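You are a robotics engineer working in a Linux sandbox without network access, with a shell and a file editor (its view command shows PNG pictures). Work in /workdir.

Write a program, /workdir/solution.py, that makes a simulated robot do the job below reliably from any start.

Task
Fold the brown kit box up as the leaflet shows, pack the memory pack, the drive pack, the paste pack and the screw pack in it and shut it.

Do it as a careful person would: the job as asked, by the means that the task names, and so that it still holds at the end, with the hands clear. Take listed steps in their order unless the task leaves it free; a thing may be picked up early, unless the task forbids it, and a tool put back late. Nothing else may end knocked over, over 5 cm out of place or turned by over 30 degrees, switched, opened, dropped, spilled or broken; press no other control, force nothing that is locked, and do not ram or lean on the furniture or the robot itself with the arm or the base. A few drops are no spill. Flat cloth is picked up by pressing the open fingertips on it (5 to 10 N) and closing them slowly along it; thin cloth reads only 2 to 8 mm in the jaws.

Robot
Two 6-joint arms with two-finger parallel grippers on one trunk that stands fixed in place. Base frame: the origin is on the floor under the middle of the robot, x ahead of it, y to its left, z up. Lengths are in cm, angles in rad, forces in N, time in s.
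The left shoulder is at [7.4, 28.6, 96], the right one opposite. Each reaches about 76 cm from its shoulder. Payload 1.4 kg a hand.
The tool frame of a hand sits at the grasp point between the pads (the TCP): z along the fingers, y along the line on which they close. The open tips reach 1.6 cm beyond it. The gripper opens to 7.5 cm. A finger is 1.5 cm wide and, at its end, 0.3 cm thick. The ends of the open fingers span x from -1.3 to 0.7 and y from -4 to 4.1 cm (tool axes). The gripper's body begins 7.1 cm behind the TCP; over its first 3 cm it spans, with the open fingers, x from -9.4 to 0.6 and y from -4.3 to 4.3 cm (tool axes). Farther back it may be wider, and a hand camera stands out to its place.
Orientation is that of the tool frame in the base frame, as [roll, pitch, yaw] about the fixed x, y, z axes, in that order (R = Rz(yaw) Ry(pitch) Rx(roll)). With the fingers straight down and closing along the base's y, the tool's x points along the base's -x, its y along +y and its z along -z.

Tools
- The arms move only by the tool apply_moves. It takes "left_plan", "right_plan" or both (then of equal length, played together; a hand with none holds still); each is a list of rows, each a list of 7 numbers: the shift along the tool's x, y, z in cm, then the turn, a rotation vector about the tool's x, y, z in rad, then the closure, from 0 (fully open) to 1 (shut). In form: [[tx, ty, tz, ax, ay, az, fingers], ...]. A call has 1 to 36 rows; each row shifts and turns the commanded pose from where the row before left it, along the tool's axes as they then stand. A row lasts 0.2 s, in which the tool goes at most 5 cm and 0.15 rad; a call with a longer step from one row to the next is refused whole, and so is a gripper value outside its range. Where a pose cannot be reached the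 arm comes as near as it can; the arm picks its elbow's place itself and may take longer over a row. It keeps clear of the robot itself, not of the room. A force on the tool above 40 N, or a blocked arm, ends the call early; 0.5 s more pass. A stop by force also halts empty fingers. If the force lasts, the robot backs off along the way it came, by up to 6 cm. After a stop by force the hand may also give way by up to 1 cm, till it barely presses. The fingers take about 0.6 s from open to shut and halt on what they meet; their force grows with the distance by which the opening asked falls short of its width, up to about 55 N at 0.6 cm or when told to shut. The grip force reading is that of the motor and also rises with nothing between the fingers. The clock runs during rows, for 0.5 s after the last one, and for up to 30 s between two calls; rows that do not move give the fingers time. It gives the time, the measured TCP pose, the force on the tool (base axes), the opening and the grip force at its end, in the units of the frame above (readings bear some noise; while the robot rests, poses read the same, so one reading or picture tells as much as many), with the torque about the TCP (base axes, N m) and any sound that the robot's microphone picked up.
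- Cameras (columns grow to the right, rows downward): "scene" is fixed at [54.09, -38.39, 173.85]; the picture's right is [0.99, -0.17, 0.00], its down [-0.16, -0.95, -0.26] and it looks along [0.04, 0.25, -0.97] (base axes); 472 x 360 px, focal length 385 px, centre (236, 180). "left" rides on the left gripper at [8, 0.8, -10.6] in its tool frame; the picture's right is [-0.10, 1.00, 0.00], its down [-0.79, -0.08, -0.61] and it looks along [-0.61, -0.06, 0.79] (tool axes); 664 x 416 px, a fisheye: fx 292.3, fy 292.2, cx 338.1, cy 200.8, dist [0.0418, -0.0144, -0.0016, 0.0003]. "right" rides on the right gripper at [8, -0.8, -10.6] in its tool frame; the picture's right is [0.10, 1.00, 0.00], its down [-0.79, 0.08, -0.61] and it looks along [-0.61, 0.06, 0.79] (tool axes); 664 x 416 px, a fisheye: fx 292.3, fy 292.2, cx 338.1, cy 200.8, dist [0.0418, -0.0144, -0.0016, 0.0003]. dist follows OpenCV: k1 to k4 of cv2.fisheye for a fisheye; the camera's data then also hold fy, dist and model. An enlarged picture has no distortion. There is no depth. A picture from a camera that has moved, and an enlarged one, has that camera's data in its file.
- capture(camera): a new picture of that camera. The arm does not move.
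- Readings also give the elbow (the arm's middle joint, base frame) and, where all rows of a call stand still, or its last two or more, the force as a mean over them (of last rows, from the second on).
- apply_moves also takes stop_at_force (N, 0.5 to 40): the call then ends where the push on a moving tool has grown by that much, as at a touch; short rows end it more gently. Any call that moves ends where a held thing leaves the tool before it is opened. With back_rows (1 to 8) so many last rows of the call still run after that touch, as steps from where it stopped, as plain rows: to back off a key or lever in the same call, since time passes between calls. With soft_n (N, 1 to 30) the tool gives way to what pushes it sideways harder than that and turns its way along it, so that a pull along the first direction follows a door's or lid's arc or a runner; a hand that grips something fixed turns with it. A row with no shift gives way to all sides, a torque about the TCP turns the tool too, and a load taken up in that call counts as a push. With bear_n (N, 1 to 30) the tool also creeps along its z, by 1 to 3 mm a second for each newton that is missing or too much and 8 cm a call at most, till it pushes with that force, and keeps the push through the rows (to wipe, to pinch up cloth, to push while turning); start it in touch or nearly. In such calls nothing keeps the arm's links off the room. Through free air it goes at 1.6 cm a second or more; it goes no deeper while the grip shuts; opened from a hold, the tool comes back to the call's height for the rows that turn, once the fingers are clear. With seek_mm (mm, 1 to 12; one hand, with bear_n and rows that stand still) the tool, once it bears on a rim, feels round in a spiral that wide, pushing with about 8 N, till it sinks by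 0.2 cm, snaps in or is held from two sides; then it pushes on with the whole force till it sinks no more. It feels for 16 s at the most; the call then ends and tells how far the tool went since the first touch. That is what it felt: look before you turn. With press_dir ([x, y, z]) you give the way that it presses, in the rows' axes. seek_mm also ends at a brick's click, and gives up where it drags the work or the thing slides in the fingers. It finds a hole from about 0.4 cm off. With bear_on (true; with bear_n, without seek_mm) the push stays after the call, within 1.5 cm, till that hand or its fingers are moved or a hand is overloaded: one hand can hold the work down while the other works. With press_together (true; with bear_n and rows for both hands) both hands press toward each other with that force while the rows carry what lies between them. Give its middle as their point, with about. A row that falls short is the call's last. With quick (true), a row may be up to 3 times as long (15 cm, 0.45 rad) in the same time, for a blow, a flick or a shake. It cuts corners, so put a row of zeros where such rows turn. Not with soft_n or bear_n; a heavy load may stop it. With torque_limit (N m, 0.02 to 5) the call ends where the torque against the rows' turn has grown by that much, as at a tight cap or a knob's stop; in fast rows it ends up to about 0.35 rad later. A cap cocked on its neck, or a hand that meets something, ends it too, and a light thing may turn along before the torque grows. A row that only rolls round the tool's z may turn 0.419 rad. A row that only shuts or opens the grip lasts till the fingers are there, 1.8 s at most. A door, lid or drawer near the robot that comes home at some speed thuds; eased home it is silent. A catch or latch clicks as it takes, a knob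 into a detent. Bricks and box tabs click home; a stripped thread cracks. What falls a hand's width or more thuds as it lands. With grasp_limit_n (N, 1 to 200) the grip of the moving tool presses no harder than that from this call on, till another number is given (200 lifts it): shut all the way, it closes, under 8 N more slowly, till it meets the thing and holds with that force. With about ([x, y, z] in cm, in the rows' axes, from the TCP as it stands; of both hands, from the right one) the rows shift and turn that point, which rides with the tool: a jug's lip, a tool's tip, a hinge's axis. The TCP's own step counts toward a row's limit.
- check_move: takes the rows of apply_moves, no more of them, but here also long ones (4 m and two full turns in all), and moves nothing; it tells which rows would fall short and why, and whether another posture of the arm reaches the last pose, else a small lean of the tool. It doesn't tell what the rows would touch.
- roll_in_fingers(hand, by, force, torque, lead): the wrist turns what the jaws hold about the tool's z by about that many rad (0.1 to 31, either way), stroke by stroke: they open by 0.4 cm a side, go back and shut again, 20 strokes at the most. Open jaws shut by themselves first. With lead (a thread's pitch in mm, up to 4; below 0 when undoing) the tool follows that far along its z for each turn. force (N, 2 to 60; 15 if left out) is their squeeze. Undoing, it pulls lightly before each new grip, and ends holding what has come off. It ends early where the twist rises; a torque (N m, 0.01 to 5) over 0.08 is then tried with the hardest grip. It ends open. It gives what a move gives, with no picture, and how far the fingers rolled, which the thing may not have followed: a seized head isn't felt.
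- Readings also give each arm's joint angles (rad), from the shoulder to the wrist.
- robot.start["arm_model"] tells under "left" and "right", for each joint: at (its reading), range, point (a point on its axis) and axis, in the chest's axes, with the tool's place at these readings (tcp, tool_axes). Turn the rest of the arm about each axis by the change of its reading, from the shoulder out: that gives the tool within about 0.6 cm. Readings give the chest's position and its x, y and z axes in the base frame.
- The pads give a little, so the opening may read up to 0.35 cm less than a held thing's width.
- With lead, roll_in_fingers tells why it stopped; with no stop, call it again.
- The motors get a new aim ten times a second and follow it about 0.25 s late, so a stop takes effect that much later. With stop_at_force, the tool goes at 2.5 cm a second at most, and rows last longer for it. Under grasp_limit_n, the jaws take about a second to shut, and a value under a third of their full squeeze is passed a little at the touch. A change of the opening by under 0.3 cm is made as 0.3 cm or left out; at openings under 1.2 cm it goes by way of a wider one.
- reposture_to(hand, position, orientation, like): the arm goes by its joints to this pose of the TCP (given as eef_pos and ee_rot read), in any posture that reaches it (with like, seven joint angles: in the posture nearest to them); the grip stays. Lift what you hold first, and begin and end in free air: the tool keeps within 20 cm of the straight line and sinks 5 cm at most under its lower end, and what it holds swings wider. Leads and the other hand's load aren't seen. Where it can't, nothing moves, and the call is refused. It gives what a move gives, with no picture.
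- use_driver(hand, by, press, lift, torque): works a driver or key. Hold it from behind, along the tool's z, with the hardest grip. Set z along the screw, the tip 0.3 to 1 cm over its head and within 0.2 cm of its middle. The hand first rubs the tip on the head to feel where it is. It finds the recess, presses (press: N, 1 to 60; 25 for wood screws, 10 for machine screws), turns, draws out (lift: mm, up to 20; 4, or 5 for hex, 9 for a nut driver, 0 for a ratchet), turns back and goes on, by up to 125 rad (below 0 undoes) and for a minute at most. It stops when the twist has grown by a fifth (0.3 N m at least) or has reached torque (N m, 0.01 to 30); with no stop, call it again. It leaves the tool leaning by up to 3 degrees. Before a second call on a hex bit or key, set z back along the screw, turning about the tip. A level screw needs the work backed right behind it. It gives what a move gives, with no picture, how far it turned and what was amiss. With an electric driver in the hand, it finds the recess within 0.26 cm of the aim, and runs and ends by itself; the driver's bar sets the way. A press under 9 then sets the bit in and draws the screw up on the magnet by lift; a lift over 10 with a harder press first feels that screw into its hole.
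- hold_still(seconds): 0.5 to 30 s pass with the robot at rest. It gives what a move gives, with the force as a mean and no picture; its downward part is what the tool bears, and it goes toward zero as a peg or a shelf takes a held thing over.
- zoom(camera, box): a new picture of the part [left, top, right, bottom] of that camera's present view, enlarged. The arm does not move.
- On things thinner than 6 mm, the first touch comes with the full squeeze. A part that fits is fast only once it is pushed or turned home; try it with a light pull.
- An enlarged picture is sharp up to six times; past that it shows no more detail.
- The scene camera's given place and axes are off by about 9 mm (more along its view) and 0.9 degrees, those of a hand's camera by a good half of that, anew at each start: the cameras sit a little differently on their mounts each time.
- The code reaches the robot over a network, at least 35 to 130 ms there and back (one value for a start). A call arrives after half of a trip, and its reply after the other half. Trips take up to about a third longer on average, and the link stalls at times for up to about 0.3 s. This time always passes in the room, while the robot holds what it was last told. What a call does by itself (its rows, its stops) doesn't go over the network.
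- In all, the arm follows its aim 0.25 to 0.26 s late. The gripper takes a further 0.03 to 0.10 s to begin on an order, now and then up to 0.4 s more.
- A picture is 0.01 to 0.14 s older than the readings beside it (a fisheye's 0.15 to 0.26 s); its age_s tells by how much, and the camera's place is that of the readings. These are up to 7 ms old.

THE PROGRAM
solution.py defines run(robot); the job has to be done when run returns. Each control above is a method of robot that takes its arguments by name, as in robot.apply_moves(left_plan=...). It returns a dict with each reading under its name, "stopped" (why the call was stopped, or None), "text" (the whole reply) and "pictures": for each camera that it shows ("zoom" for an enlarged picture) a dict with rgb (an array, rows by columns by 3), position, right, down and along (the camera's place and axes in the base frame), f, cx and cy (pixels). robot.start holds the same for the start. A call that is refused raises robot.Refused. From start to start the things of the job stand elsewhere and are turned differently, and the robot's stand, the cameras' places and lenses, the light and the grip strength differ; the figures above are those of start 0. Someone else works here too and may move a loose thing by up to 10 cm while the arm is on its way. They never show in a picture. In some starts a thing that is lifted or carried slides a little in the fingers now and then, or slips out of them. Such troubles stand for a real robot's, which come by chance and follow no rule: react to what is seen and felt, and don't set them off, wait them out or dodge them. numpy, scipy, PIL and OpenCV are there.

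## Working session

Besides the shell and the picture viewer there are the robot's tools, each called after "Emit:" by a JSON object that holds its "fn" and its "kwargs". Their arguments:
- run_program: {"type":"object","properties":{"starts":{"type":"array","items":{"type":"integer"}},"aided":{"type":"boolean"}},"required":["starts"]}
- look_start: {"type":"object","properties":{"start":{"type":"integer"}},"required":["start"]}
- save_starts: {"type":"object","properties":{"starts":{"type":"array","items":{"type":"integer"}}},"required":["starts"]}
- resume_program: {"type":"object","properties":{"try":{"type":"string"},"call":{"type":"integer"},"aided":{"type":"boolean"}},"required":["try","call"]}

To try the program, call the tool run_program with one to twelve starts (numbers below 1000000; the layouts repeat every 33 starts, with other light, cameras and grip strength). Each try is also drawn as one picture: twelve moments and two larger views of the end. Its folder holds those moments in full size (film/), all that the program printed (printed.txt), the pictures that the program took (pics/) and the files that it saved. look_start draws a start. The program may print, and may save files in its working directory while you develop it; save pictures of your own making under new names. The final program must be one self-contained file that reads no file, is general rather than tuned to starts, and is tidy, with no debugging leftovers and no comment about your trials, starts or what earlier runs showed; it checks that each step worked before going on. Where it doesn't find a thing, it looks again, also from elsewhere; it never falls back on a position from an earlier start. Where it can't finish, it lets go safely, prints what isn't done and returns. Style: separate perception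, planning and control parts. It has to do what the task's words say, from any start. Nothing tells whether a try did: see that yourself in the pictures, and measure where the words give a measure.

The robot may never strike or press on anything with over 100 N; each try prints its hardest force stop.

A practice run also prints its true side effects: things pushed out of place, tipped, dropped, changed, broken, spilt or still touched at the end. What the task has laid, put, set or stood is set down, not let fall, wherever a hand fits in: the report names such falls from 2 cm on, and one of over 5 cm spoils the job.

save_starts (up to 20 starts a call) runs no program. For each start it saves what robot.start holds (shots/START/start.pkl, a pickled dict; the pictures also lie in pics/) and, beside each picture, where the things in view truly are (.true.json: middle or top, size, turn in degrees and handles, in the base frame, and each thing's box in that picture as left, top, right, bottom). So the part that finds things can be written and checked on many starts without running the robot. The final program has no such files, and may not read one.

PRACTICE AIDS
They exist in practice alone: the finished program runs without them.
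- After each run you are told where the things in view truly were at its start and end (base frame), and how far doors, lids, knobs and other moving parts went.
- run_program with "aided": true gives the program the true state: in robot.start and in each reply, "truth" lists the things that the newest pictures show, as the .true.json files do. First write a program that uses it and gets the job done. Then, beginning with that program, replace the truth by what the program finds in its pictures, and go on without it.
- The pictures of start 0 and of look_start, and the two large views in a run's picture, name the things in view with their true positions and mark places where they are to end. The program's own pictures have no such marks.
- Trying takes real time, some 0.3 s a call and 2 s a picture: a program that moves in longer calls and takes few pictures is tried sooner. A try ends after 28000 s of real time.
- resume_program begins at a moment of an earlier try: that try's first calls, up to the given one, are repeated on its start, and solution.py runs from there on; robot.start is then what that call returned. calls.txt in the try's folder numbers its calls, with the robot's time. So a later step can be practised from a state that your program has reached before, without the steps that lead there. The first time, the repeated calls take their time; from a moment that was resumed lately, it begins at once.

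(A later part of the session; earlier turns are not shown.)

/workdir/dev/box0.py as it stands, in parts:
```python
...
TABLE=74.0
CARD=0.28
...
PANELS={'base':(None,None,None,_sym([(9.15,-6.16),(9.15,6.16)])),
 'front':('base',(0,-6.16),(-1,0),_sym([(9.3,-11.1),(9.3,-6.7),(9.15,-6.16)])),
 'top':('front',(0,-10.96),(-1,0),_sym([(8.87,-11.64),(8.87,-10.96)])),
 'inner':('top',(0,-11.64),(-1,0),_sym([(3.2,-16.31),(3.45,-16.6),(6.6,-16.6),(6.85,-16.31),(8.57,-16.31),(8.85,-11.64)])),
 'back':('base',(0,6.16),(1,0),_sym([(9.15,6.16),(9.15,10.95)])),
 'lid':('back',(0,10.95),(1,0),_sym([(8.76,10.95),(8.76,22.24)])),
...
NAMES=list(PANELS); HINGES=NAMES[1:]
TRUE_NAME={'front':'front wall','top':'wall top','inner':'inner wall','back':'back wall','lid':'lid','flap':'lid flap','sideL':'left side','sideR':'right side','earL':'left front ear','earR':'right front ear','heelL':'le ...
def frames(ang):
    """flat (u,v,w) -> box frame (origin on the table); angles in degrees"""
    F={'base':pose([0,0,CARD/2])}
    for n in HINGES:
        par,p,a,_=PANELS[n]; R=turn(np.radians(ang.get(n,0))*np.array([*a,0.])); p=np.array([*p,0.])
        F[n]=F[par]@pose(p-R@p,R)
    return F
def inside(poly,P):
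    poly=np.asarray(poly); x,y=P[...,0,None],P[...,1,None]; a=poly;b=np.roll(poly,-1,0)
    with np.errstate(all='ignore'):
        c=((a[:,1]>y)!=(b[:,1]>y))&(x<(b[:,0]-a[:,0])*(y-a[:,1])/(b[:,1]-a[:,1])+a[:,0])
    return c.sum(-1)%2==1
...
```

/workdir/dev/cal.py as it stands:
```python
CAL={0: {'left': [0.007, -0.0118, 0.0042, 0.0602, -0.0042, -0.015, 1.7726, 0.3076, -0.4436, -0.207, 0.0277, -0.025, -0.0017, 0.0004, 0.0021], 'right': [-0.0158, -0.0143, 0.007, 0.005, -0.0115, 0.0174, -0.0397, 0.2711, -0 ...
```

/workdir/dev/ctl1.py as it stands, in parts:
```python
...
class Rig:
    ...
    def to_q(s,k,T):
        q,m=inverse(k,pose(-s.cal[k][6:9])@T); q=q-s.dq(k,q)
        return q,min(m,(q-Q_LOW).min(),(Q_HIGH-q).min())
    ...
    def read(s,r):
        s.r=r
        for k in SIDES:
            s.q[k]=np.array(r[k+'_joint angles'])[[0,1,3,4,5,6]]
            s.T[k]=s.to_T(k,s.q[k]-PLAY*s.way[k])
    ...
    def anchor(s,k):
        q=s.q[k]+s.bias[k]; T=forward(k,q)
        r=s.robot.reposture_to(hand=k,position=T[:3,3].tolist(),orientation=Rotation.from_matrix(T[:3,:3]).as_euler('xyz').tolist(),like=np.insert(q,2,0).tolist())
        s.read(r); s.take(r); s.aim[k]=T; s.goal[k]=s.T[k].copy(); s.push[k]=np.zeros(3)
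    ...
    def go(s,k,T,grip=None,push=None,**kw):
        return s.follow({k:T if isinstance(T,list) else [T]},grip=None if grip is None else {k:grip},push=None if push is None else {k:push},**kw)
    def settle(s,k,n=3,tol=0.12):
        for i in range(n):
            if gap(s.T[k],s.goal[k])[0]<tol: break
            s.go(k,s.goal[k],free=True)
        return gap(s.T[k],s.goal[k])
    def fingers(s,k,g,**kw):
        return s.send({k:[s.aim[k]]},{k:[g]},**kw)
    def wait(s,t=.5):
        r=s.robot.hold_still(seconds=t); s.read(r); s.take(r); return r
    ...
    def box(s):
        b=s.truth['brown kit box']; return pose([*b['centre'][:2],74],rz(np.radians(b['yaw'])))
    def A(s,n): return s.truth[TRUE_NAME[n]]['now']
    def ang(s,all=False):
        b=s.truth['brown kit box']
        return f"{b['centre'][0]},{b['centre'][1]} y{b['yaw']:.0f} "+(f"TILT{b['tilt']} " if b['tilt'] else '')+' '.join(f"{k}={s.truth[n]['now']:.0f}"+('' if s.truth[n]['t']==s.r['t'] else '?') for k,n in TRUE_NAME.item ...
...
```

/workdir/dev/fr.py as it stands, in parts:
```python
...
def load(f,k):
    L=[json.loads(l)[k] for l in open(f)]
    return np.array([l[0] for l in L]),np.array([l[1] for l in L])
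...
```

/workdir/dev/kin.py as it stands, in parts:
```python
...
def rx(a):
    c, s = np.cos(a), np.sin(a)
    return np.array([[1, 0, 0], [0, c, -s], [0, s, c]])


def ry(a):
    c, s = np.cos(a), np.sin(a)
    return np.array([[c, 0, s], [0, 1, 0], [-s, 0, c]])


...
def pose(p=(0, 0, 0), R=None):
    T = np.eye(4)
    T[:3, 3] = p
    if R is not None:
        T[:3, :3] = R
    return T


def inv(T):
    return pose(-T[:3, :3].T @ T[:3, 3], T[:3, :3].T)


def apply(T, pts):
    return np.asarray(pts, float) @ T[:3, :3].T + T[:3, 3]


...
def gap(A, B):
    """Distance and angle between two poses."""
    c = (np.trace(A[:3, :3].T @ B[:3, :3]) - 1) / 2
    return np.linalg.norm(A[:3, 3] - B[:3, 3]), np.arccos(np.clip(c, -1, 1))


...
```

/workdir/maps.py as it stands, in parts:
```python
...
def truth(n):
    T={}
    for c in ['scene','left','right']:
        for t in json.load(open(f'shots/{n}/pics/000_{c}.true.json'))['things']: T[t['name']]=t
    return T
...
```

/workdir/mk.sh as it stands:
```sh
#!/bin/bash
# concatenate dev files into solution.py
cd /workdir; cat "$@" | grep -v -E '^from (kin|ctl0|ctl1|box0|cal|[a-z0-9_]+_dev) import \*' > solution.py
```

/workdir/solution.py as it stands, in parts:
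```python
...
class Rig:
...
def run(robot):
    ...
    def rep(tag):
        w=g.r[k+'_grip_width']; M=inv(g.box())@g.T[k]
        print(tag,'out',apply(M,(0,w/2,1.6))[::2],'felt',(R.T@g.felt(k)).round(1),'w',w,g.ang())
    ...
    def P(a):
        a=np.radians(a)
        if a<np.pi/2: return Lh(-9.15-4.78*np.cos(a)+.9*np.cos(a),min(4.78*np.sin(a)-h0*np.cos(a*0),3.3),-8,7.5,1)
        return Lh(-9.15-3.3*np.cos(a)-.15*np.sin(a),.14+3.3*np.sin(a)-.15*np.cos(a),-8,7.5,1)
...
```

Emit:
{"fn": "run_program", "kwargs": {"starts": [9], "aided": true}}

```text
start 9: the program ran to its end; ended at 173 s after 37 calls; force stops 0; side effects: kit box front is still touched; picture: runs/020_start9/film.png
truly, at the start (base frame, cm): brown kit box middle [45.8, 12.2, 74.1], turned -29.0 degrees; memory pack middle [63.8, -6.5, 75.2], turned -46.0 degrees; brown kit box inside top [45.9, 12.3, 74.3], turned -29.0 degrees; drive pack middle [68.8, -1.6, 75.2], turned -46.0 degrees; paste pack middle [58.7, -11.3, 75.3], turned -46.0 degrees; screw pack middle [53.8, -15.9, 75.3], turned -46.0 degrees; brown kit box left front ear middle [31.5, 10.2, 74.1], turned to -0.0 degrees (shut 90.0, open 0.0); brown kit box left side middle [35.8, 17.8, 74.1], turned to 0.0 degrees (shut 90.0, open 0.0); brown kit box front wall middle [41.7, 4.7, 74.1], turned to -0.0 degrees (shut 90.0, open 0.0); brown kit box wall top middle [40.3, 2.3, 74.1], turned to -0.0 degrees (shut 90.0, open 0.0); brown kit box inner wall middle [39.0, -0.1, 74.1], turned to -0.0 degrees (shut 90.0, open 0.0); brown kit box left back ear middle [39.9, 25.2, 74.1], turned to 0.0 degrees (shut 90.0, open 0.0); brown kit box back wall middle [50.0, 19.7, 74.1], turned to -0.0 degrees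 (shut 90.0, open 0.0); brown kit box right front ear middle [51.7, -1.1, 74.1], turned to -0.0 degrees (shut 90.0, open 0.0); brown kit box left lid wing middle [45.0, 32.0, 74.1], turned to 0.0 degrees (shut 90.0, open 0.0); brown kit box right side middle [55.9, 6.5, 74.1], turned to 0.0 degrees (shut 90.0, open 0.0)
truly, at the end (base frame, cm): brown kit box middle [45.8, 12.2, 74.2], turned -29.0 degrees; memory pack middle [63.8, -6.5, 75.2], turned -46.0 degrees; brown kit box inside top [45.9, 12.3, 74.3], turned -29.0 degrees; drive pack middle [68.8, -1.6, 75.2], turned -46.0 degrees; paste pack middle [58.7, -11.3, 75.3], turned -46.0 degrees; screw pack middle [53.8, -15.9, 75.3], turned -46.0 degrees; brown kit box front wall middle [41.6, 4.7, 74.1], turned to -0.0 degrees (shut 90.0, open 0.0); brown kit box wall top middle [40.3, 2.3, 74.1], turned to 0.1 degrees (shut 90.0, open 0.0); brown kit box left side middle [35.8, 17.8, 74.7], turned to 13.0 degrees (shut 90.0, open 0.0); brown kit box inner wall middle [39.0, 0.0, 74.2], turned to -0.0 degrees (shut 90.0, open 0.0); brown kit box left back ear middle [40.0, 25.2, 74.7], turned to 0.0 degrees (shut 90.0, open 0.0); brown kit box right front ear middle [51.6, -1.1, 74.2], turned to 0.8 degrees (shut 90.0, open 0.0); brown kit box left front ear middle [31.5, 10.2, 74.7], turned to 0.0 degrees (shut 90.0, open 0.0); brown kit box back wall middle [50.0, 19.7, 74.2], turned to -0.0 degrees (shut 90.0, open 0.0); brown kit box right side middle [55.9, 6.5, 74.2], turned to 0.0 degrees (shut 90.0, open 0.0); brown kit box left lid wing middle [45.0, 32.0, 74.2], turned to -0.0 degrees (shut 90.0, open 0.0)
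truly, parts that move: brown kit box left front ear turns from 90 (shut) to 0 (open) degrees: -0 at the start, -0 to -0 on the way, 0 at the end; brown kit box left side turns from 90 (shut) to 0 (open) degrees: 0 at the start, 0 to 33.4 on the way, 13 at the end; brown kit box front wall turns from 90 (shut) to 0 (open) degrees: -0 at the start, -0 to 0.3 on the way, -0 at the end; brown kit box wall top turns from 90 (shut) to 0 (open) degrees: -0 at the start, -0 to 0.1 on the way, 0.1 at the end; brown kit box inner wall turns from 90 (shut) to 0 (open) degrees: -0 at the start, -0 to -0 on the way, -0 at the end; brown kit box left back ear turns from 90 (shut) to 0 (open) degrees: 0 at the start, 0 to 0 on the way, 0 at the end; brown kit box back wall turns from 90 (shut) to 0 (open) degrees: -0 at the start, -0.6 to -0 on the way, -0 at the end; brown kit box right front ear turns from 90 (shut) to 0 (open) degrees: -0 at the start, -0 to 0.8 on the way, 0.8 at the end
close out [-13.82  -0.16] felt [  0.3  -0.2 -11.5] w 4.58 45.8,12.2 y-29 
lean 15 out [-13.55   1.28] felt [  0.   -0.1 -10.2] w 4.52 45.8,12.2 y-29 sideL=18
lean 30 out [-13.     2.32] felt [  0.3   0.1 -10.1] w 4.48 45.8,12.2 y-29 sideL=33
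open out [-15.16   4.5 ] felt [1. 0. 1.] w 7.42 45.8,12.2 y-29 sideL=11
ready out [-14.72   0.67] felt [ 0.3 -0.3 -0.9] w 7.42 45.8,12.2 y-29 sideL=11
sweep 20 out [-13.59   0.9 ] felt [ 0.9 -0.2 -0.2] w 7.44 45.8,12.2 y-29 sideL=16
sweep 35 out [-12.74   2.16] felt [ 0.6 -0.1 -0.9] w 7.42 45.8,12.2 y-29 back=-1 sideL=13 earR=1
sweep 60 out [-11.25   3.33] felt [ 0.1 -0.3 -0.3] w 7.42 45.8,12.2 y-29 back=-0 sideL=13 earR=1
sweep 90 out [-9.41  3.39] felt [ 0.1 -0.1 -0. ] w 7.42 45.8,12.2 y-29 back=-0 sideL=13 earR=1
sweep 120 out [-7.67  3.07] felt [ 0.1 -0.3 -0.4] w 7.42 45.8,12.2 y-29 back=-0 sideL=13 earR=1
sweep 150 out [-6.17  1.99] felt [-0.3  0.   0.2] w 7.42 45.8,12.2 y-29 back=-0 sideL=13 earR=1
sweep 170 out [-5.96  0.85] felt [ 0.1 -0.2 -0.1] w 7.42 45.8,12.2 y-29 back=-0 sideL=13 earR=1
released out [-12.92   3.42] felt [-0.1  0.  -0.2] w 7.42 45.8,12.2 y-29 back=-0 sideL=13 earR=1
10s out [-12.98   3.45] felt [-0.1 -0.1 -0.7] w 7.42 45.8,12.2 y-29 back=-0 sideL=13 earR=1
held out [-5.86  0.82] felt [ 0.  -0.   0.4] w 7.42 45.8,12.2 y-29 back=-0 sideL=13 earR=1
released out [-12.77   3.42] felt [ 0.1 -0.  -0.8] w 7.42 45.8,12.2 y-29 back=-0 sideL=13 earR=1
10s out [-12.83   3.41] felt [ 0.1 -0.1 -0.9] w 7.42 45.8,12.2 y-29 back=-0 sideL=13 earR=1
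pressed out [-5.93  0.13] felt [-0.1  0.1 -6.1] w 7.42 45.8,12.2 y-29 sideL=13 earR=1
released out [-12.85   3.45] felt [-0.1  0.1 -0.1] w 7.42 45.8,12.2 y-29 sideL=13 earR=1
10s out [-12.89   3.46] felt [-0.1 -0.  -0.5] w 7.42 45.8,12.2 y-29 sideL=13 earR=1
30s out [-12.93   3.51] felt [-0.1 -0.1 -1. ] w 7.42 45.8,12.2 y-29 sideL=13 earR=1
60s out [-12.98   3.53] felt [-0.1 -0.1 -1.2] w 7.42 45.8,12.2 y-29 sideL=13 earR=1
back out [-17.75   3.39] felt [-0.2  0.2  0.5] w 7.42 45.8,12.2 y-29 sideL=13 earR=1
back out [-18.79   3.42] felt [-0.1  0.  -0.2] w 7.42 45.8,12.2 y-29 sideL=13 earR=1
back out [-19.77   3.44] felt [-0.1  0.1 -0.2] w 7.42 45.8,12.2 y-29 sideL=13 earR=1
free out [-13.02   3.18] felt [-0.   0.3  0.9] w 7.42 45.8,12.2 y-29 sideL=13 earR=1
```

```bash
cd /workdir; cat > dev/hand_dev.py <<'E'
from kin import *
# ---------------------------------------------------------------- hand shape
TIP = 1.6
HAND_BLOCKS = np.array([[[-9.4, -4.4, -8.3], [0.6, 4.4, -5.9]],
                        [[-7.3, -2.9, -19.5], [-1.5, 2.9, -8.3]],
                        [[-9.7, -2.0, -10.5], [-7.0, 2.0, -8.3]],
                        [[-1.5, -0.8, -13.2], [7.5, 0.8, -11.8]],
                        [[7.3, -2.0, -13.0], [9.7, 2.0, -10.4]]])
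BLADE_Z = [-5.9, -5.2, -3.7, -1.7, 0.3, TIP]
BLADE_BACK = [-9.2, -9.2, -5.7, -3.5, -1.6, -0.4]
BLADE_THICK = [2.3, 2.3, 1.6, 1.0, 0.6, 0.25]


def hand_clearance(tool, width, points, blades=True):
    """Rough distance from each point to the hand at this pose; below zero inside it."""
    p = apply(inv(tool), points)
    out = np.maximum(HAND_BLOCKS[:, None, 0] - p, p - HAND_BLOCKS[:, None, 1])
    best = np.where(out.max(-1) > 0, np.linalg.norm(np.maximum(out, 0), axis=-1), out.max(-1)).min(0)
    if blades:
        x, y, z = p[:, 0], np.abs(p[:, 1]) - width / 2, p[:, 2]
        out = np.stack([np.maximum(x - 0.55, 0.72 * (np.interp(z, BLADE_Z, BLADE_BACK) - x)),
                        np.maximum(-y, y - np.interp(z, BLADE_Z, BLADE_THICK)),
                        np.maximum(z - TIP, BLADE_Z[0] - z)], -1)
        best = np.minimum(best, np.where(out.max(-1) > 0, np.linalg.norm(np.maximum(out, 0), axis=-1), out.max(-1)))
    return best


def hand_corners(width):
    """Outermost points of the hand, without the fingertips, in the tool frame."""
    pts = [[b[i, 0], b[j, 1], b[k, 2]] for b in HAND_BLOCKS for i in (0, 1) for j in (0, 1) for k in (0, 1)]
    pts += [[x, s * (width / 2 + 2.3), z] for x in (-9.2, 0.6) for s in (-1, 1) for z in (-5.2, -5.9)]
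    return np.array(pts)
E
cat > dev/ops_dev.py <<'E'
from kin import *
from box0 import *
from hand_dev import *
from ctl1 import *
rad=np.radians
def panel_points(n,step=0.8):
    poly=np.array(PANELS[n][3]); pts=[]
    for a,b in zip(poly,np.roll(poly,-1,0)):
        m=int(np.ceil(np.linalg.norm(b-a)/step)); pts+=[a+(b-a)*i/m for i in range(m)]
    lo,hi=poly.min(0),poly.max(0); G=np.stack(np.meshgrid(np.arange(lo[0]+.6,hi[0],1.5),np.arange(lo[1]+.3,hi[1],1.5)),-1).reshape(-1,2)
    pts=np.vstack([pts,G[inside(poly,G)]]); return np.c_[pts,np.zeros(len(pts))]
POINTS={n:panel_points(n) for n in NAMES}
def standing(ang,skip=()):
    F=frames(ang); P=np.vstack([apply(F[n],POINTS[n]) for n in NAMES if n not in skip]); return P[P[:,2]>.6]
def reach(g,k,T):
    q,m=g.to_q(k,T); return min(m,2.8-q[2],q[1]+.1)
# crease frame: x out along the flat flap, z up, origin on the table under the hinge
CREASE={'sideL':((-9.15,0),(-1,0),4.78),'sideR':((9.15,0),(1,0),4.78),'wingL':((-8.76,18),(-1,0),3.89),'wingR':((8.76,18),(1,0),3.89),'flap':((0,22.24),(0,1),3.9),'inner':((0,-11.3),(0,-1),5.0)}
def crease(n,along=0):
    p,o,L=CREASE[n]; o=np.array([*o,0.]); t=np.cross([0,0,1],o)
    return pose(np.array([*p,0])+along*t,np.stack([o,t,[0,0,1]],1)),L
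def astride(C,inner,lean,w,face,tilt):
    """tool pose with the inner fingertip at (x, z) of the crease frame, the outer one raised by lean"""
    R=ry(-rad(lean))@rx(rad(tilt))@np.array([[0,face,0],[face,0,0],[0,0,-1.]])
    corner=-0.4*np.sign(R[2,0])*min(1,abs(tilt)/10)
    return C@pose(np.array([inner[0],0,inner[1]])-R@[corner,-face*w/2,TIP],R)
def choose_grip(g,k,B,n,ang,d,leans,alongs):
    best=None; P=apply(B,standing(ang,(n,'top') if n=='inner' else (n,)).reshape(-1,3))
    for along in alongs:
        C,L=crease(n,along); C=B@C
        for face in (1,-1):
            for tilt in (0,-8,8,-16,16,-24,24):
                for lean in leans:
                    Ts=[(astride(C,(-d,CARD),-3,7.5,face,tilt),7.5),(astride(C,(-d,4),0,7.5,face,tilt),7.5),(astride(C,(-d,CARD),lean,5,face,tilt),5),(astride(C,(-d,CARD),lean,7.5,face,tilt),7.5)]
                    m=min(reach(g,k,T) for T,w in Ts)
                    if m<.1: continue
                    if min(apply(T,hand_corners(w))[:,2].min() for T,w in Ts)<TABLE+1: continue
                    if len(P) and min(hand_clearance(T,w,P).min() for T,w in Ts)<.5: continue
                    sc=lean-.7*abs(tilt)-abs(along)+20*min(m,.3)
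                    if best is None or sc>best[0]: best=(sc,C,L,face,tilt,lean,along,m)
                    break
    return best
def travel(g,k,T,grip=None,high=9):
    up=lambda A:pose([0,0,max(0,TABLE+high-apply(A,[0,0,TIP])[2])])@A
    g.go(k,up(g.goal[k]),push=[0,0,0],step=3)
    g.go(k,up(T),joint=True,step=4,astep=.12,grip=grip)
    g.go(k,T,free=True)
def nip(g,k,n,ang,log=print):
    B=g.box(); th=ang.get(n,0)+(ang.get('top',0) if n=='inner' else 0); L=CREASE[n][2]; flat=th<7
    d=min(7.5-L*np.cos(rad(th))-(.6 if flat else .7),L+.5); last=d>L-.4
    _,C,L,face,tilt,top,along,m=choose_grip(g,k,B,n,ang,d,(50,42,35,28,22) if th<22 else (35,28,22),(0,) if 'wing' in n else (0,-2,2,-4,4))
    log(n,'from',th,'d %.1f'%d,'face',face,'tilt',tilt,'lean',top,'along',along,'m %.2f'%m)
    l0=-3.5 if flat else 1
    at=lambda z,lean,w,x=-d:astride(C,(x,z),lean,w,face,tilt)
    def rep(tag):
        w=g.r[k+'_grip_width']; M=inv(g.box()@inv(B)@C)@g.T[k]
        log('  ',tag,apply(M,(0,-face*w/2,TIP))[::2].round(1),apply(M,(0,face*w/2,TIP))[::2].round(1),'w',w,g.r[k+'_finger_force'],g.A(n),g.A('top') if n=='inner' else '')
    T=at(1+L*np.sin(rad(th)),l0,7.5)
    if gap(g.goal[k],T)[0]>6 or gap(g.goal[k],T)[1]>1.2: travel(g,k,T,grip=0)
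    else: g.go(k,T,grip=0,free=True)
    g.settle(k)
    g.at[k]=np.array([0,-face*2.5,TIP])
    g.go(k,at(CARD,l0,7.5),step=.5); g.go(k,[g.goal[k]]*3,push=[0,0,-12])
    w=d+L*np.cos(rad(th))
    g.go(k,[at(CARD,l0,w)]*2,grip=1,grasp_limit_n=5); g.fingers(k,1); rep('shut')
    for lean in (top/3,top*2/3,top):
        w=g.r[k+'_grip_width']; g.go(k,at(CARD,lean,max(w-.4,0)),step=.5,astep=.05,grasp_limit_n=7); rep('lean')
    for i in range(5):
        if w-g.r[k+'_grip_width']<.3 and i: break
        w=g.r[k+'_grip_width']; g.go(k,[at(CARD,top,max(w-.4,0))]*3,step=.5); rep('more')
    if last:
        w=g.r[k+'_grip_width']; g.at[k]=np.array([0,0,TIP])
        g.go(k,[at(CARD,9,w)],step=.5,astep=.05); rep('flat')
    w=g.r[k+'_grip_width']; lean=9 if last else top
    g.go(k,[at(CARD+.5,lean,w)]*2,push=[0,0,0])
    g.go(k,at(CARD+1,lean,7.5),grip=(1-w/7.5,0),step=.5,grasp_limit_n=200); g.anchor(k)
    g.go(k,at(6,lean/2,7.5),step=1.5); rep('off')
def angles(g): return {n:g.A(n) for n in HINGES if TRUE_NAME[n] in g.truth}
E
cat > dev/e5.py <<'E'
def run(robot):
    g=Rig(robot,CAL[20])
    g.go('right',pose([0,-12,5])@g.goal['right'],free=True)
    for n in ('sideL','sideR'):
        for i in range(5):
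            a=angles(g)
            if a.get(n,0)>76: break
            nip(g,'left',n,a)
    g.wait(20); print(g.ang())
E
./mk.sh dev/kin.py dev/box0.py dev/cal.py dev/hand_dev.py dev/ctl1.py dev/ops_dev.py dev/e5.py
cat > dev/fake.py <<'E'
import sys,pickle,json; sys.path.insert(0,'dev'); sys.path.insert(0,'.')
from maps import truth
class Fake:
    def __init__(s,n): s.start=pickle.load(open(f'shots/{n}/start.pkl','rb')); s.start['truth']=list(truth(n).values())
E
python3 - <<'E'
import sys; sys.path.insert(0,'dev')
from fake import *
exec(open('solution.py').read())
g=Rig(Fake(20),CAL[20]); B=g.box()
for n in CREASE:
    b=choose_grip(g,'left',B,n,{},2.1,(50,42,35,28,22),(0,) if 'wing' in n else (0,-2,2,-4,4)); print(n,b and b[3:])
E
```

```text
sideL (1, 0, 42, 0, np.float64(0.1760060130596539))
sideR (-1, 0, 50, 0, np.float64(0.45048430592244815))
wingL (1, -16, 42, 0, np.float64(0.14178580116934825))
wingR (-1, 16, 50, 0, np.float64(0.12024869396340505))
flap (1, 0, 50, 4, np.float64(0.33613728577494073))
inner (-1, 0, 50, 0, np.float64(0.41743882036273083))
```

Emit:
{"fn": "run_program", "kwargs": {"starts": [20], "aided": true}}

```text
start 20: the program crashed; ended at 66 s after 44 calls; force stops 0; side effects: none; picture: runs/021_start20/film.png
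truly, at the start (base frame, cm): brown kit box middle [39.0, 14.3, 74.1], turned -50.0 degrees; memory pack middle [58.3, -4.3, 75.2], turned -43.0 degrees; brown kit box inside top [39.2, 14.4, 74.3], turned -50.0 degrees; drive pack middle [63.1, 0.8, 75.2], turned -43.0 degrees; paste pack middle [53.5, -9.4, 75.3], turned -43.0 degrees; screw pack middle [48.9, -14.3, 75.3], turned -43.0 degrees; brown kit box left side middle [31.5, 23.1, 74.1], turned to 0.0 degrees (shut 90.0, open 0.0); brown kit box front wall middle [32.5, 8.8, 74.1], turned to -0.0 degrees (shut 90.0, open 0.0); brown kit box back wall middle [45.6, 19.9, 74.1], turned to -0.0 degrees (shut 90.0, open 0.0); brown kit box left front ear middle [24.9, 17.5, 74.1], turned to -0.0 degrees (shut 90.0, open 0.0); brown kit box left back ear middle [38.0, 28.6, 74.1], turned to 0.0 degrees (shut 90.0, open 0.0); brown kit box wall top middle [30.4, 7.0, 74.1], turned to -0.0 degrees (shut 90.0, open 0.0); brown kit box inner wall middle [28.4, 5.2, 74.1], turned to -0.0 degrees (shut 90.0, open 0.0); brown kit box right side middle [46.5, 5.5, 74.1], turned to 0.0 degrees (shut 90.0, open 0.0); brown kit box lid middle [51.7, 25.1, 74.1], turned to -0.0 degrees (shut 90.0, open 0.0); brown kit box right front ear middle [39.9, -0.1, 74.1], turned to -0.0 degrees (shut 90.0, open 0.0)
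truly, at the end (base frame, cm): brown kit box middle [38.6, 15.0, 74.2], turned -50.0 degrees; memory pack middle [58.3, -4.3, 75.2], turned -43.0 degrees; brown kit box inside top [38.8, 15.1, 74.3], turned -50.0 degrees; drive pack middle [63.1, 0.8, 75.2], turned -43.0 degrees; paste pack middle [53.5, -9.4, 75.3], turned -43.0 degrees; screw pack middle [48.9, -14.3, 75.3], turned -43.0 degrees; brown kit box left side middle [31.2, 23.8, 74.2], turned to 0.0 degrees (shut 90.0, open 0.0); brown kit box left front ear middle [24.5, 18.2, 74.2], turned to 0.0 degrees (shut 90.0, open 0.0); brown kit box front wall middle [32.0, 9.5, 74.2], turned to 0.0 degrees (shut 90.0, open 0.0); brown kit box left back ear middle [37.8, 29.3, 74.2], turned to 0.0 degrees (shut 90.0, open 0.0); brown kit box wall top middle [29.9, 7.7, 74.2], turned to 0.0 degrees (shut 90.0, open 0.0); brown kit box inner wall middle [27.9, 6.0, 74.2], turned to 0.0 degrees (shut 90.0, open 0.0); brown kit box back wall middle [45.2, 20.4, 74.2], turned to -0.0 degrees (shut 90.0, open 0.0); brown kit box left lid wing middle [44.9, 33.8, 74.2], turned to 0.0 degrees (shut 90.0, open 0.0); brown kit box right side middle [46.0, 6.1, 74.2], turned to 0.0 degrees (shut 90.0, open 0.0); brown kit box right front ear middle [39.3, 0.5, 74.2], turned to 0.0 degrees (shut 90.0, open 0.0)
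truly, parts that move: brown kit box left side turns from 90 (shut) to 0 (open) degrees: 0 at the start, 0 to 0 on the way, 0 at the end; brown kit box front wall turns from 90 (shut) to 0 (open) degrees: -0 at the start, -0 to -0 on the way, 0 at the end; brown kit box back wall turns from 90 (shut) to 0 (open) degrees: -0 at the start, -0 to -0 on the way, -0 at the end; brown kit box left front ear turns from 90 (shut) to 0 (open) degrees: -0 at the start, -0 to -0 on the way, 0 at the end; brown kit box left back ear turns from 90 (shut) to 0 (open) degrees: 0 at the start, 0 to 0 on the way, 0 at the end; brown kit box wall top turns from 90 (shut) to 0 (open) degrees: -0 at the start, -0 to -0 on the way, 0 at the end; brown kit box inner wall turns from 90 (shut) to 0 (open) degrees: -0 at the start, -0 to -0 on the way, 0 at the end; brown kit box right side turns from 90 (shut) to 0 (open) degrees: 0 at the start, 0 to 0 on the way, 0 at the end
the arm would meet the robot's body; short by 0.5 cm and 0.017 rad)"]
  !! ["left hand out of reach, approached as far as the arm can: row 1 (row 1: the arm would meet the robot's body; short by 2.0 cm and 0.07 rad)"]
  !! ["left hand out of reach, approached as far as the arm can: row 1 (row 1: the arm would meet the robot's body; short by 1.3 cm and 0.017 rad)"]
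   shut [0.6 4.1] [2.7 4. ] w 2.11 0.2 0.0 
   lean [-1.   0.3] [-1.   0.3] w 0.0 0.0 0.0 
   lean [-1.6  0.4] [-1.6  0.4] w 0.0 0.1 0.0 
   lean [-1.9  0.4] [-1.9  0.4] w 0.0 0.0 0.0 
   more [-1.8  0.4] [-1.8  0.4] w 0.0 0.1 0.0 
   off [-2.   5.9] [4.8 9.1] w 7.51 0.1 0.0 
sideL from 0.0 d 2.1 face -1 tilt 0 lean 50 along 4 m 0.10
  !! ["left hand out of reach, approached as far as the arm can: row 3 (row 3: the arm would meet the robot's body; short by 1.5 cm and 0.0 rad)"]
  !! ["left hand out of reach, approached as far as the arm can: row 1 (row 1: the arm would meet the robot's body; short by 0.9 cm and 0.017 rad)"]
Traceback (most recent call last):
  File "solution.py", line 424, in run
    nip(g,'left',n,a)
    ~~~^^^^^^^^^^^^^^
  File "solution.py", line 401, in nip
    g.go(k,at(CARD,l0,7.5),step=.5); g.go(k,[g.goal[k]]*3,push=[0,0,-12])
    ~~~~^^^^^^^^^^^^^^^^^^^^^^^^^^^
  File "solution.py", line 314, in go
    return s.follow({k:T if isinstance(T,list) else [T]},grip=None if grip is None else {k:grip},push=None if push is None else {k:push},**kw)
           ~~~~~~~~^^^^^^^^^^^^^^^^^^^^^^^^^^^^^^^^^^^^^^^^^^^^^^^^^^^^^^^^^^^^^^^^^^^^^^^^^^^^^^^^^^^^^^^^^^^^^^^^^^^^^^^^^^^^^^^^^^^^^^^^^^^
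  File "solution.py", line 307, in follow
    r=s.send(aims,G,**kw)
  File "solution.py", line 264, in send
    if r['stopped'] or k+' hand out of reach' in r['text']: s.anchor(k)
                                                            ~~~~~~~~^^^
  File "solution.py", line 273, in anchor
    r=s.robot.reposture_to(hand=k,position=T[:3,3].tolist(),orientation=Rotation.from_matrix(T[:3,:3]).as_euler('xyz').tolist(),like=np.insert(q,2,0).tolist())
Refused: it found no way there; nothing moved
```

```bash
cd /workdir; ls; wc -l dev/*.py
```

```text
dev
maps.py
maps2.py
mk.sh
pics
runs
sheet.py
shots
solution.py
start0
tmp
   42 dev/box0.py
    1 dev/cal.py
   89 dev/ctl0.py
  141 dev/ctl1.py
   13 dev/e1.py
   28 dev/e2.py
   14 dev/e3.py
   24 dev/e4.py
    9 dev/e5.py
   28 dev/errfit.py
   23 dev/errfit_lib.py
    4 dev/fake.py
   47 dev/fit0.py
   21 dev/fr.py
   15 dev/fr2.py
   32 dev/hand_dev.py
   25 dev/hull.py
   17 dev/hull2.py
  129 dev/kin.py
   22 dev/mkcal.py
   78 dev/ops_dev.py
   19 dev/util.py
  821 total
```

```bash
cd /workdir; cat dev/kin.py dev/box0.py dev/cal.py dev/hand_dev.py
```

```text
import numpy as np
from scipy.spatial.transform import Rotation

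# ---------------------------------------------------------------- geometry

def unit(v):
    v = np.asarray(v, float)
    return v / np.linalg.norm(v)


def turn(vec):
    return Rotation.from_rotvec(np.asarray(vec, float)).as_matrix()


def turn_vec(R):
    return Rotation.from_matrix(R).as_rotvec()


def rx(a):
    c, s = np.cos(a), np.sin(a)
    return np.array([[1, 0, 0], [0, c, -s], [0, s, c]])


def ry(a):
    c, s = np.cos(a), np.sin(a)
    return np.array([[c, 0, s], [0, 1, 0], [-s, 0, c]])


def rz(a):
    c, s = np.cos(a), np.sin(a)
    return np.array([[c, -s, 0], [s, c, 0], [0, 0, 1]])


def pose(p=(0, 0, 0), R=None):
    T = np.eye(4)
    T[:3, 3] = p
    if R is not None:
        T[:3, :3] = R
    return T


def inv(T):
    return pose(-T[:3, :3].T @ T[:3, 3], T[:3, :3].T)


def apply(T, pts):
    return np.asarray(pts, float) @ T[:3, :3].T + T[:3, 3]


def blend(A, B, s):
    return pose(A[:3, 3] + s * (B[:3, 3] - A[:3, 3]),
                A[:3, :3] @ turn(s * turn_vec(A[:3, :3].T @ B[:3, :3])))


def gap(A, B):
    """Distance and angle between two poses."""
    c = (np.trace(A[:3, :3].T @ B[:3, :3]) - 1) / 2
    return np.linalg.norm(A[:3, 3] - B[:3, 3]), np.arccos(np.clip(c, -1, 1))


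def wrap(a):
    return (a + np.pi) % (2 * np.pi) - np.pi


# ---------------------------------------------------------------- arm model

MIRROR = {"left": -1, "right": 1}
UPPER, FORE, FORE_BEND = 26.4, np.hypot(24.5, 6.0), np.arctan2(6.0, 24.5)
WRIST, HAND, HAND_SIDE, SHOULDER_OUT, SHOULDER_Z = 7.4, 16.63, 4.4, 2.0, 96.0
TOOL_AXES = np.array([[0, 0, 1.0], [0, 1, 0], [-1, 0, 0]])
Q_LOW = np.array([-2.583, -1.536, 0.035, -1.536, 0.035, -2.059])
Q_HIGH = np.array([3.019, 2.059, 3.054, 1.536, 3.107, 2.059])


def arm_base(side):
    return np.array([6.0, -30.0 * MIRROR[side], SHOULDER_Z])


def arm_chain(side, q):
    """Joint points, joint axes and tool pose at the joint angles q."""
    m = MIRROR[side]
    R1 = rz(m * q[0])
    R2 = R1 @ ry(q[1])
    R3 = R1 @ ry(q[1] + q[2] - np.pi / 2)
    R4 = R3 @ ry(q[3])
    R5 = R4 @ rz(-m * (q[4] - np.pi / 2))
    R6 = R5 @ rx(m * q[5])
    base = arm_base(side)
    shoulder = base + R1[:, 0] * SHOULDER_OUT
    elbow = shoulder + R2[:, 2] * UPPER
    pitch = elbow + R3 @ [24.5, 0, 6.0]
    wrist = pitch + R4[:, 0] * WRIST
    tool = pose(wrist + R6 @ [HAND, 0, -HAND_SIDE], R6 @ TOOL_AXES)
    points = np.array([base, shoulder, elbow, pitch, wrist, wrist])
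    axes = np.array([m * R1[:, 2], R1[:, 1], R1[:, 1], R1[:, 1], -m * R4[:, 2], m * R5[:, 0]])
    return points, axes, tool


def forward(side, q):
    return arm_chain(side, q)[2]


def jacobian(side, q):
    points, axes, tool = arm_chain(side, q)
    return np.vstack([np.cross(axes, tool[:3, 3] - points).T, axes.T])


def inverse(side, T):
    """Joint angles for tool poses (4x4, or stacked) and their least margin to a limit."""
    m = MIRROR[side]
    T = np.asarray(T)
    X, Y, Z = T[..., :3, 0], T[..., :3, 1], T[..., :3, 2]
    w = T[..., :3, 3] - HAND * Z - HAND_SIDE * X - arm_base(side)
    yaw = np.arctan2(w[..., 1], w[..., 0])
    c, s = np.cos(yaw), np.sin(yaw)
    pitch = np.arctan2(-Z[..., 2], c * Z[..., 0] + s * Z[..., 1])
    pitch = wrap(pitch - 1.2) + 1.2
    across = lambda v: -s * v[..., 0] + c * v[..., 1]
    swing = np.arcsin(np.clip(across(Z), -1, 1))
    roll = np.arctan2(across(X), across(Y))
    r = np.hypot(w[..., 0], w[..., 1]) - SHOULDER_OUT - WRIST * np.cos(pitch)
    h = w[..., 2] + WRIST * np.sin(pitch)
    d = np.hypot(r, h)
    bend = np.arccos(np.clip((d * d - UPPER ** 2 - FORE ** 2) / (2 * UPPER * FORE), -1, 1))
    q2 = np.arctan2(r, h) - np.arctan2(FORE * np.sin(bend), UPPER + FORE * np.cos(bend))
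    q3 = bend + FORE_BEND
    q = np.stack([m * yaw, q2, q3, pitch + np.pi / 2 - q2 - q3, np.pi / 2 - m * swing, m * roll], -1)
    margin = np.minimum(q - Q_LOW, Q_HIGH - q).min(-1)
    return q, np.minimum(margin, (UPPER + FORE - d) * 0.12)
from kin import *
import cv2
TABLE=74.0
CARD=0.28
def _m(poly,s): return [(s*u,v) for u,v in poly][::int(s)]
def _sym(half): return half+[(-u,v) for u,v in half[::-1]]
PANELS={'base':(None,None,None,_sym([(9.15,-6.16),(9.15,6.16)])),
 'front':('base',(0,-6.16),(-1,0),_sym([(9.3,-11.1),(9.3,-6.7),(9.15,-6.16)])),
 'top':('front',(0,-10.96),(-1,0),_sym([(8.87,-11.64),(8.87,-10.96)])),
 'inner':('top',(0,-11.64),(-1,0),_sym([(3.2,-16.31),(3.45,-16.6),(6.6,-16.6),(6.85,-16.31),(8.57,-16.31),(8.85,-11.64)])),
 'back':('base',(0,6.16),(1,0),_sym([(9.15,6.16),(9.15,10.95)])),
 'lid':('back',(0,10.95),(1,0),_sym([(8.76,10.95),(8.76,22.24)])),
 'flap':('lid',(0,22.24),(1,0),_sym([(8.18,22.24),(7.0,26.14)]))}
for s,n in ((-1,'L'),(1,'R')):
    PANELS['side'+n]=('base',(s*9.15,0),(0,-s),_m([(9.15,-5.85),(13.93,-5.85),(13.93,5.85),(9.15,5.85)],s))
    PANELS['ear'+n]=('side'+n,(0,-5.82),(-1,0),_m([(9.42,-11.88),(12.7,-11.88),(13.72,-9.85),(13.72,-5.82),(9.42,-5.82)],s))
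    PANELS['heel'+n]=('side'+n,(0,5.82),(1,0),_m([(9.42,5.82),(13.7,5.82),(13.7,9.32),(12.7,11.28),(9.42,11.28)],s))
    PANELS['wing'+n]=('lid',(s*8.76,0),(0,-s),_m([(8.76,11.5),(9.4,11.65),(10.15,12.13),(11.0,13.0),(11.85,14.3),(12.65,15.9),(12.65,19.95),(8.76,21.54)],s))
NAMES=list(PANELS); HINGES=NAMES[1:]
TRUE_NAME={'front':'front wall','top':'wall top','inner':'inner wall','back':'back wall','lid':'lid','flap':'lid flap','sideL':'left side','sideR':'right side','earL':'left front ear','earR':'right front ear','heelL':'left back ear','heelR':'right back ear','wingL':'left lid wing','wingR':'right lid wing'}
def frames(ang):
    """flat (u,v,w) -> box frame (origin on the table); angles in degrees"""
    F={'base':pose([0,0,CARD/2])}
    for n in HINGES:
        par,p,a,_=PANELS[n]; R=turn(np.radians(ang.get(n,0))*np.array([*a,0.])); p=np.array([*p,0.])
        F[n]=F[par]@pose(p-R@p,R)
    return F
def inside(poly,P):
    poly=np.asarray(poly); x,y=P[...,0,None],P[...,1,None]; a=poly;b=np.roll(poly,-1,0)
    with np.errstate(all='ignore'):
        c=((a[:,1]>y)!=(b[:,1]>y))&(x<(b[:,0]-a[:,0])*(y-a[:,1])/(b[:,1]-a[:,1])+a[:,0])
    return c.sum(-1)%2==1
def outline(step=0.4):
    out=[]
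    for i,n in enumerate(NAMES):
        poly=np.array(PANELS[n][3])
        for a,b in zip(poly,np.roll(poly,-1,0)):
            L=np.linalg.norm(b-a); t=(b-a)/L; nn=np.array([t[1],-t[0]]); m=int(L/step)
            for s in (np.arange(m)+.5)/max(m,1):
                p=a+s*(b-a)
                if not any(inside(PANELS[k][3],p+nn*d) for k in NAMES if k!=n for d in (0.1,.25,0.45)): out.append([i,*p,*nn])
    return np.array(out)
CAL={0: {'left': [0.007, -0.0118, 0.0042, 0.0602, -0.0042, -0.015, 1.7726, 0.3076, -0.4436, -0.207, 0.0277, -0.025, -0.0017, 0.0004, 0.0021], 'right': [-0.0158, -0.0143, 0.007, 0.005, -0.0115, 0.0174, -0.0397, 0.2711, -0.1185, -0.4584, 0.2258, -0.3472, 0.0007, 0.0008, 0.0041]}, 9: {'left': [0.0002, -0.0171, 0.0109, -0.0198, 0.0222, -0.0137, 0.0078, -0.3492, 0.0386, 0.1447, 0.4, 0.1203, -0.0097, -0.0019, -0.0013], 'right': [0.0079, -0.0133, 0.0028, 0.0323, 0.0258, 0.0589, 1.1338, -0.2319, -0.2032, -0.1028, -0.0909, -0.7378, 0.0009, -0.009, -0.0026]}, 20: {'left': [0.0115, -0.0235, 0.0162, 0.057, 0.0467, 0.0521, 1.9381, -0.6013, -0.4282, -0.087, 0.1868, -0.0783, -0.0006, 0.003, 0.0005], 'right': [0.0055, -0.0124, -0.0031, 0.0374, 0.0492, 0.0161, 0.4564, 0.3793, -0.314, -0.8678, 0.1001, 0.8943, -0.0002, -0.0016, 0.0035]}}
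from kin import *
# ---------------------------------------------------------------- hand shape
TIP = 1.6
HAND_BLOCKS = np.array([[[-9.4, -4.4, -8.3], [0.6, 4.4, -5.9]],
                        [[-7.3, -2.9, -19.5], [-1.5, 2.9, -8.3]],
                        [[-9.7, -2.0, -10.5], [-7.0, 2.0, -8.3]],
                        [[-1.5, -0.8, -13.2], [7.5, 0.8, -11.8]],
                        [[7.3, -2.0, -13.0], [9.7, 2.0, -10.4]]])
BLADE_Z = [-5.9, -5.2, -3.7, -1.7, 0.3, TIP]
BLADE_BACK = [-9.2, -9.2, -5.7, -3.5, -1.6, -0.4]
BLADE_THICK = [2.3, 2.3, 1.6, 1.0, 0.6, 0.25]


def hand_clearance(tool, width, points, blades=True):
    """Rough distance from each point to the hand at this pose; below zero inside it."""
    p = apply(inv(tool), points)
    out = np.maximum(HAND_BLOCKS[:, None, 0] - p, p - HAND_BLOCKS[:, None, 1])
    best = np.where(out.max(-1) > 0, np.linalg.norm(np.maximum(out, 0), axis=-1), out.max(-1)).min(0)
    if blades:
        x, y, z = p[:, 0], np.abs(p[:, 1]) - width / 2, p[:, 2]
        out = np.stack([np.maximum(x - 0.55, 0.72 * (np.interp(z, BLADE_Z, BLADE_BACK) - x)),
                        np.maximum(-y, y - np.interp(z, BLADE_Z, BLADE_THICK)),
                        np.maximum(z - TIP, BLADE_Z[0] - z)], -1)
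        best = np.minimum(best, np.where(out.max(-1) > 0, np.linalg.norm(np.maximum(out, 0), axis=-1), out.max(-1)))
    return best


def hand_corners(width):
    """Outermost points of the hand, without the fingertips, in the tool frame."""
    pts = [[b[i, 0], b[j, 1], b[k, 2]] for b in HAND_BLOCKS for i in (0, 1) for j in (0, 1) for k in (0, 1)]
    pts += [[x, s * (width / 2 + 2.3), z] for x in (-9.2, 0.6) for s in (-1, 1) for z in (-5.2, -5.9)]
    return np.array(pts)
```

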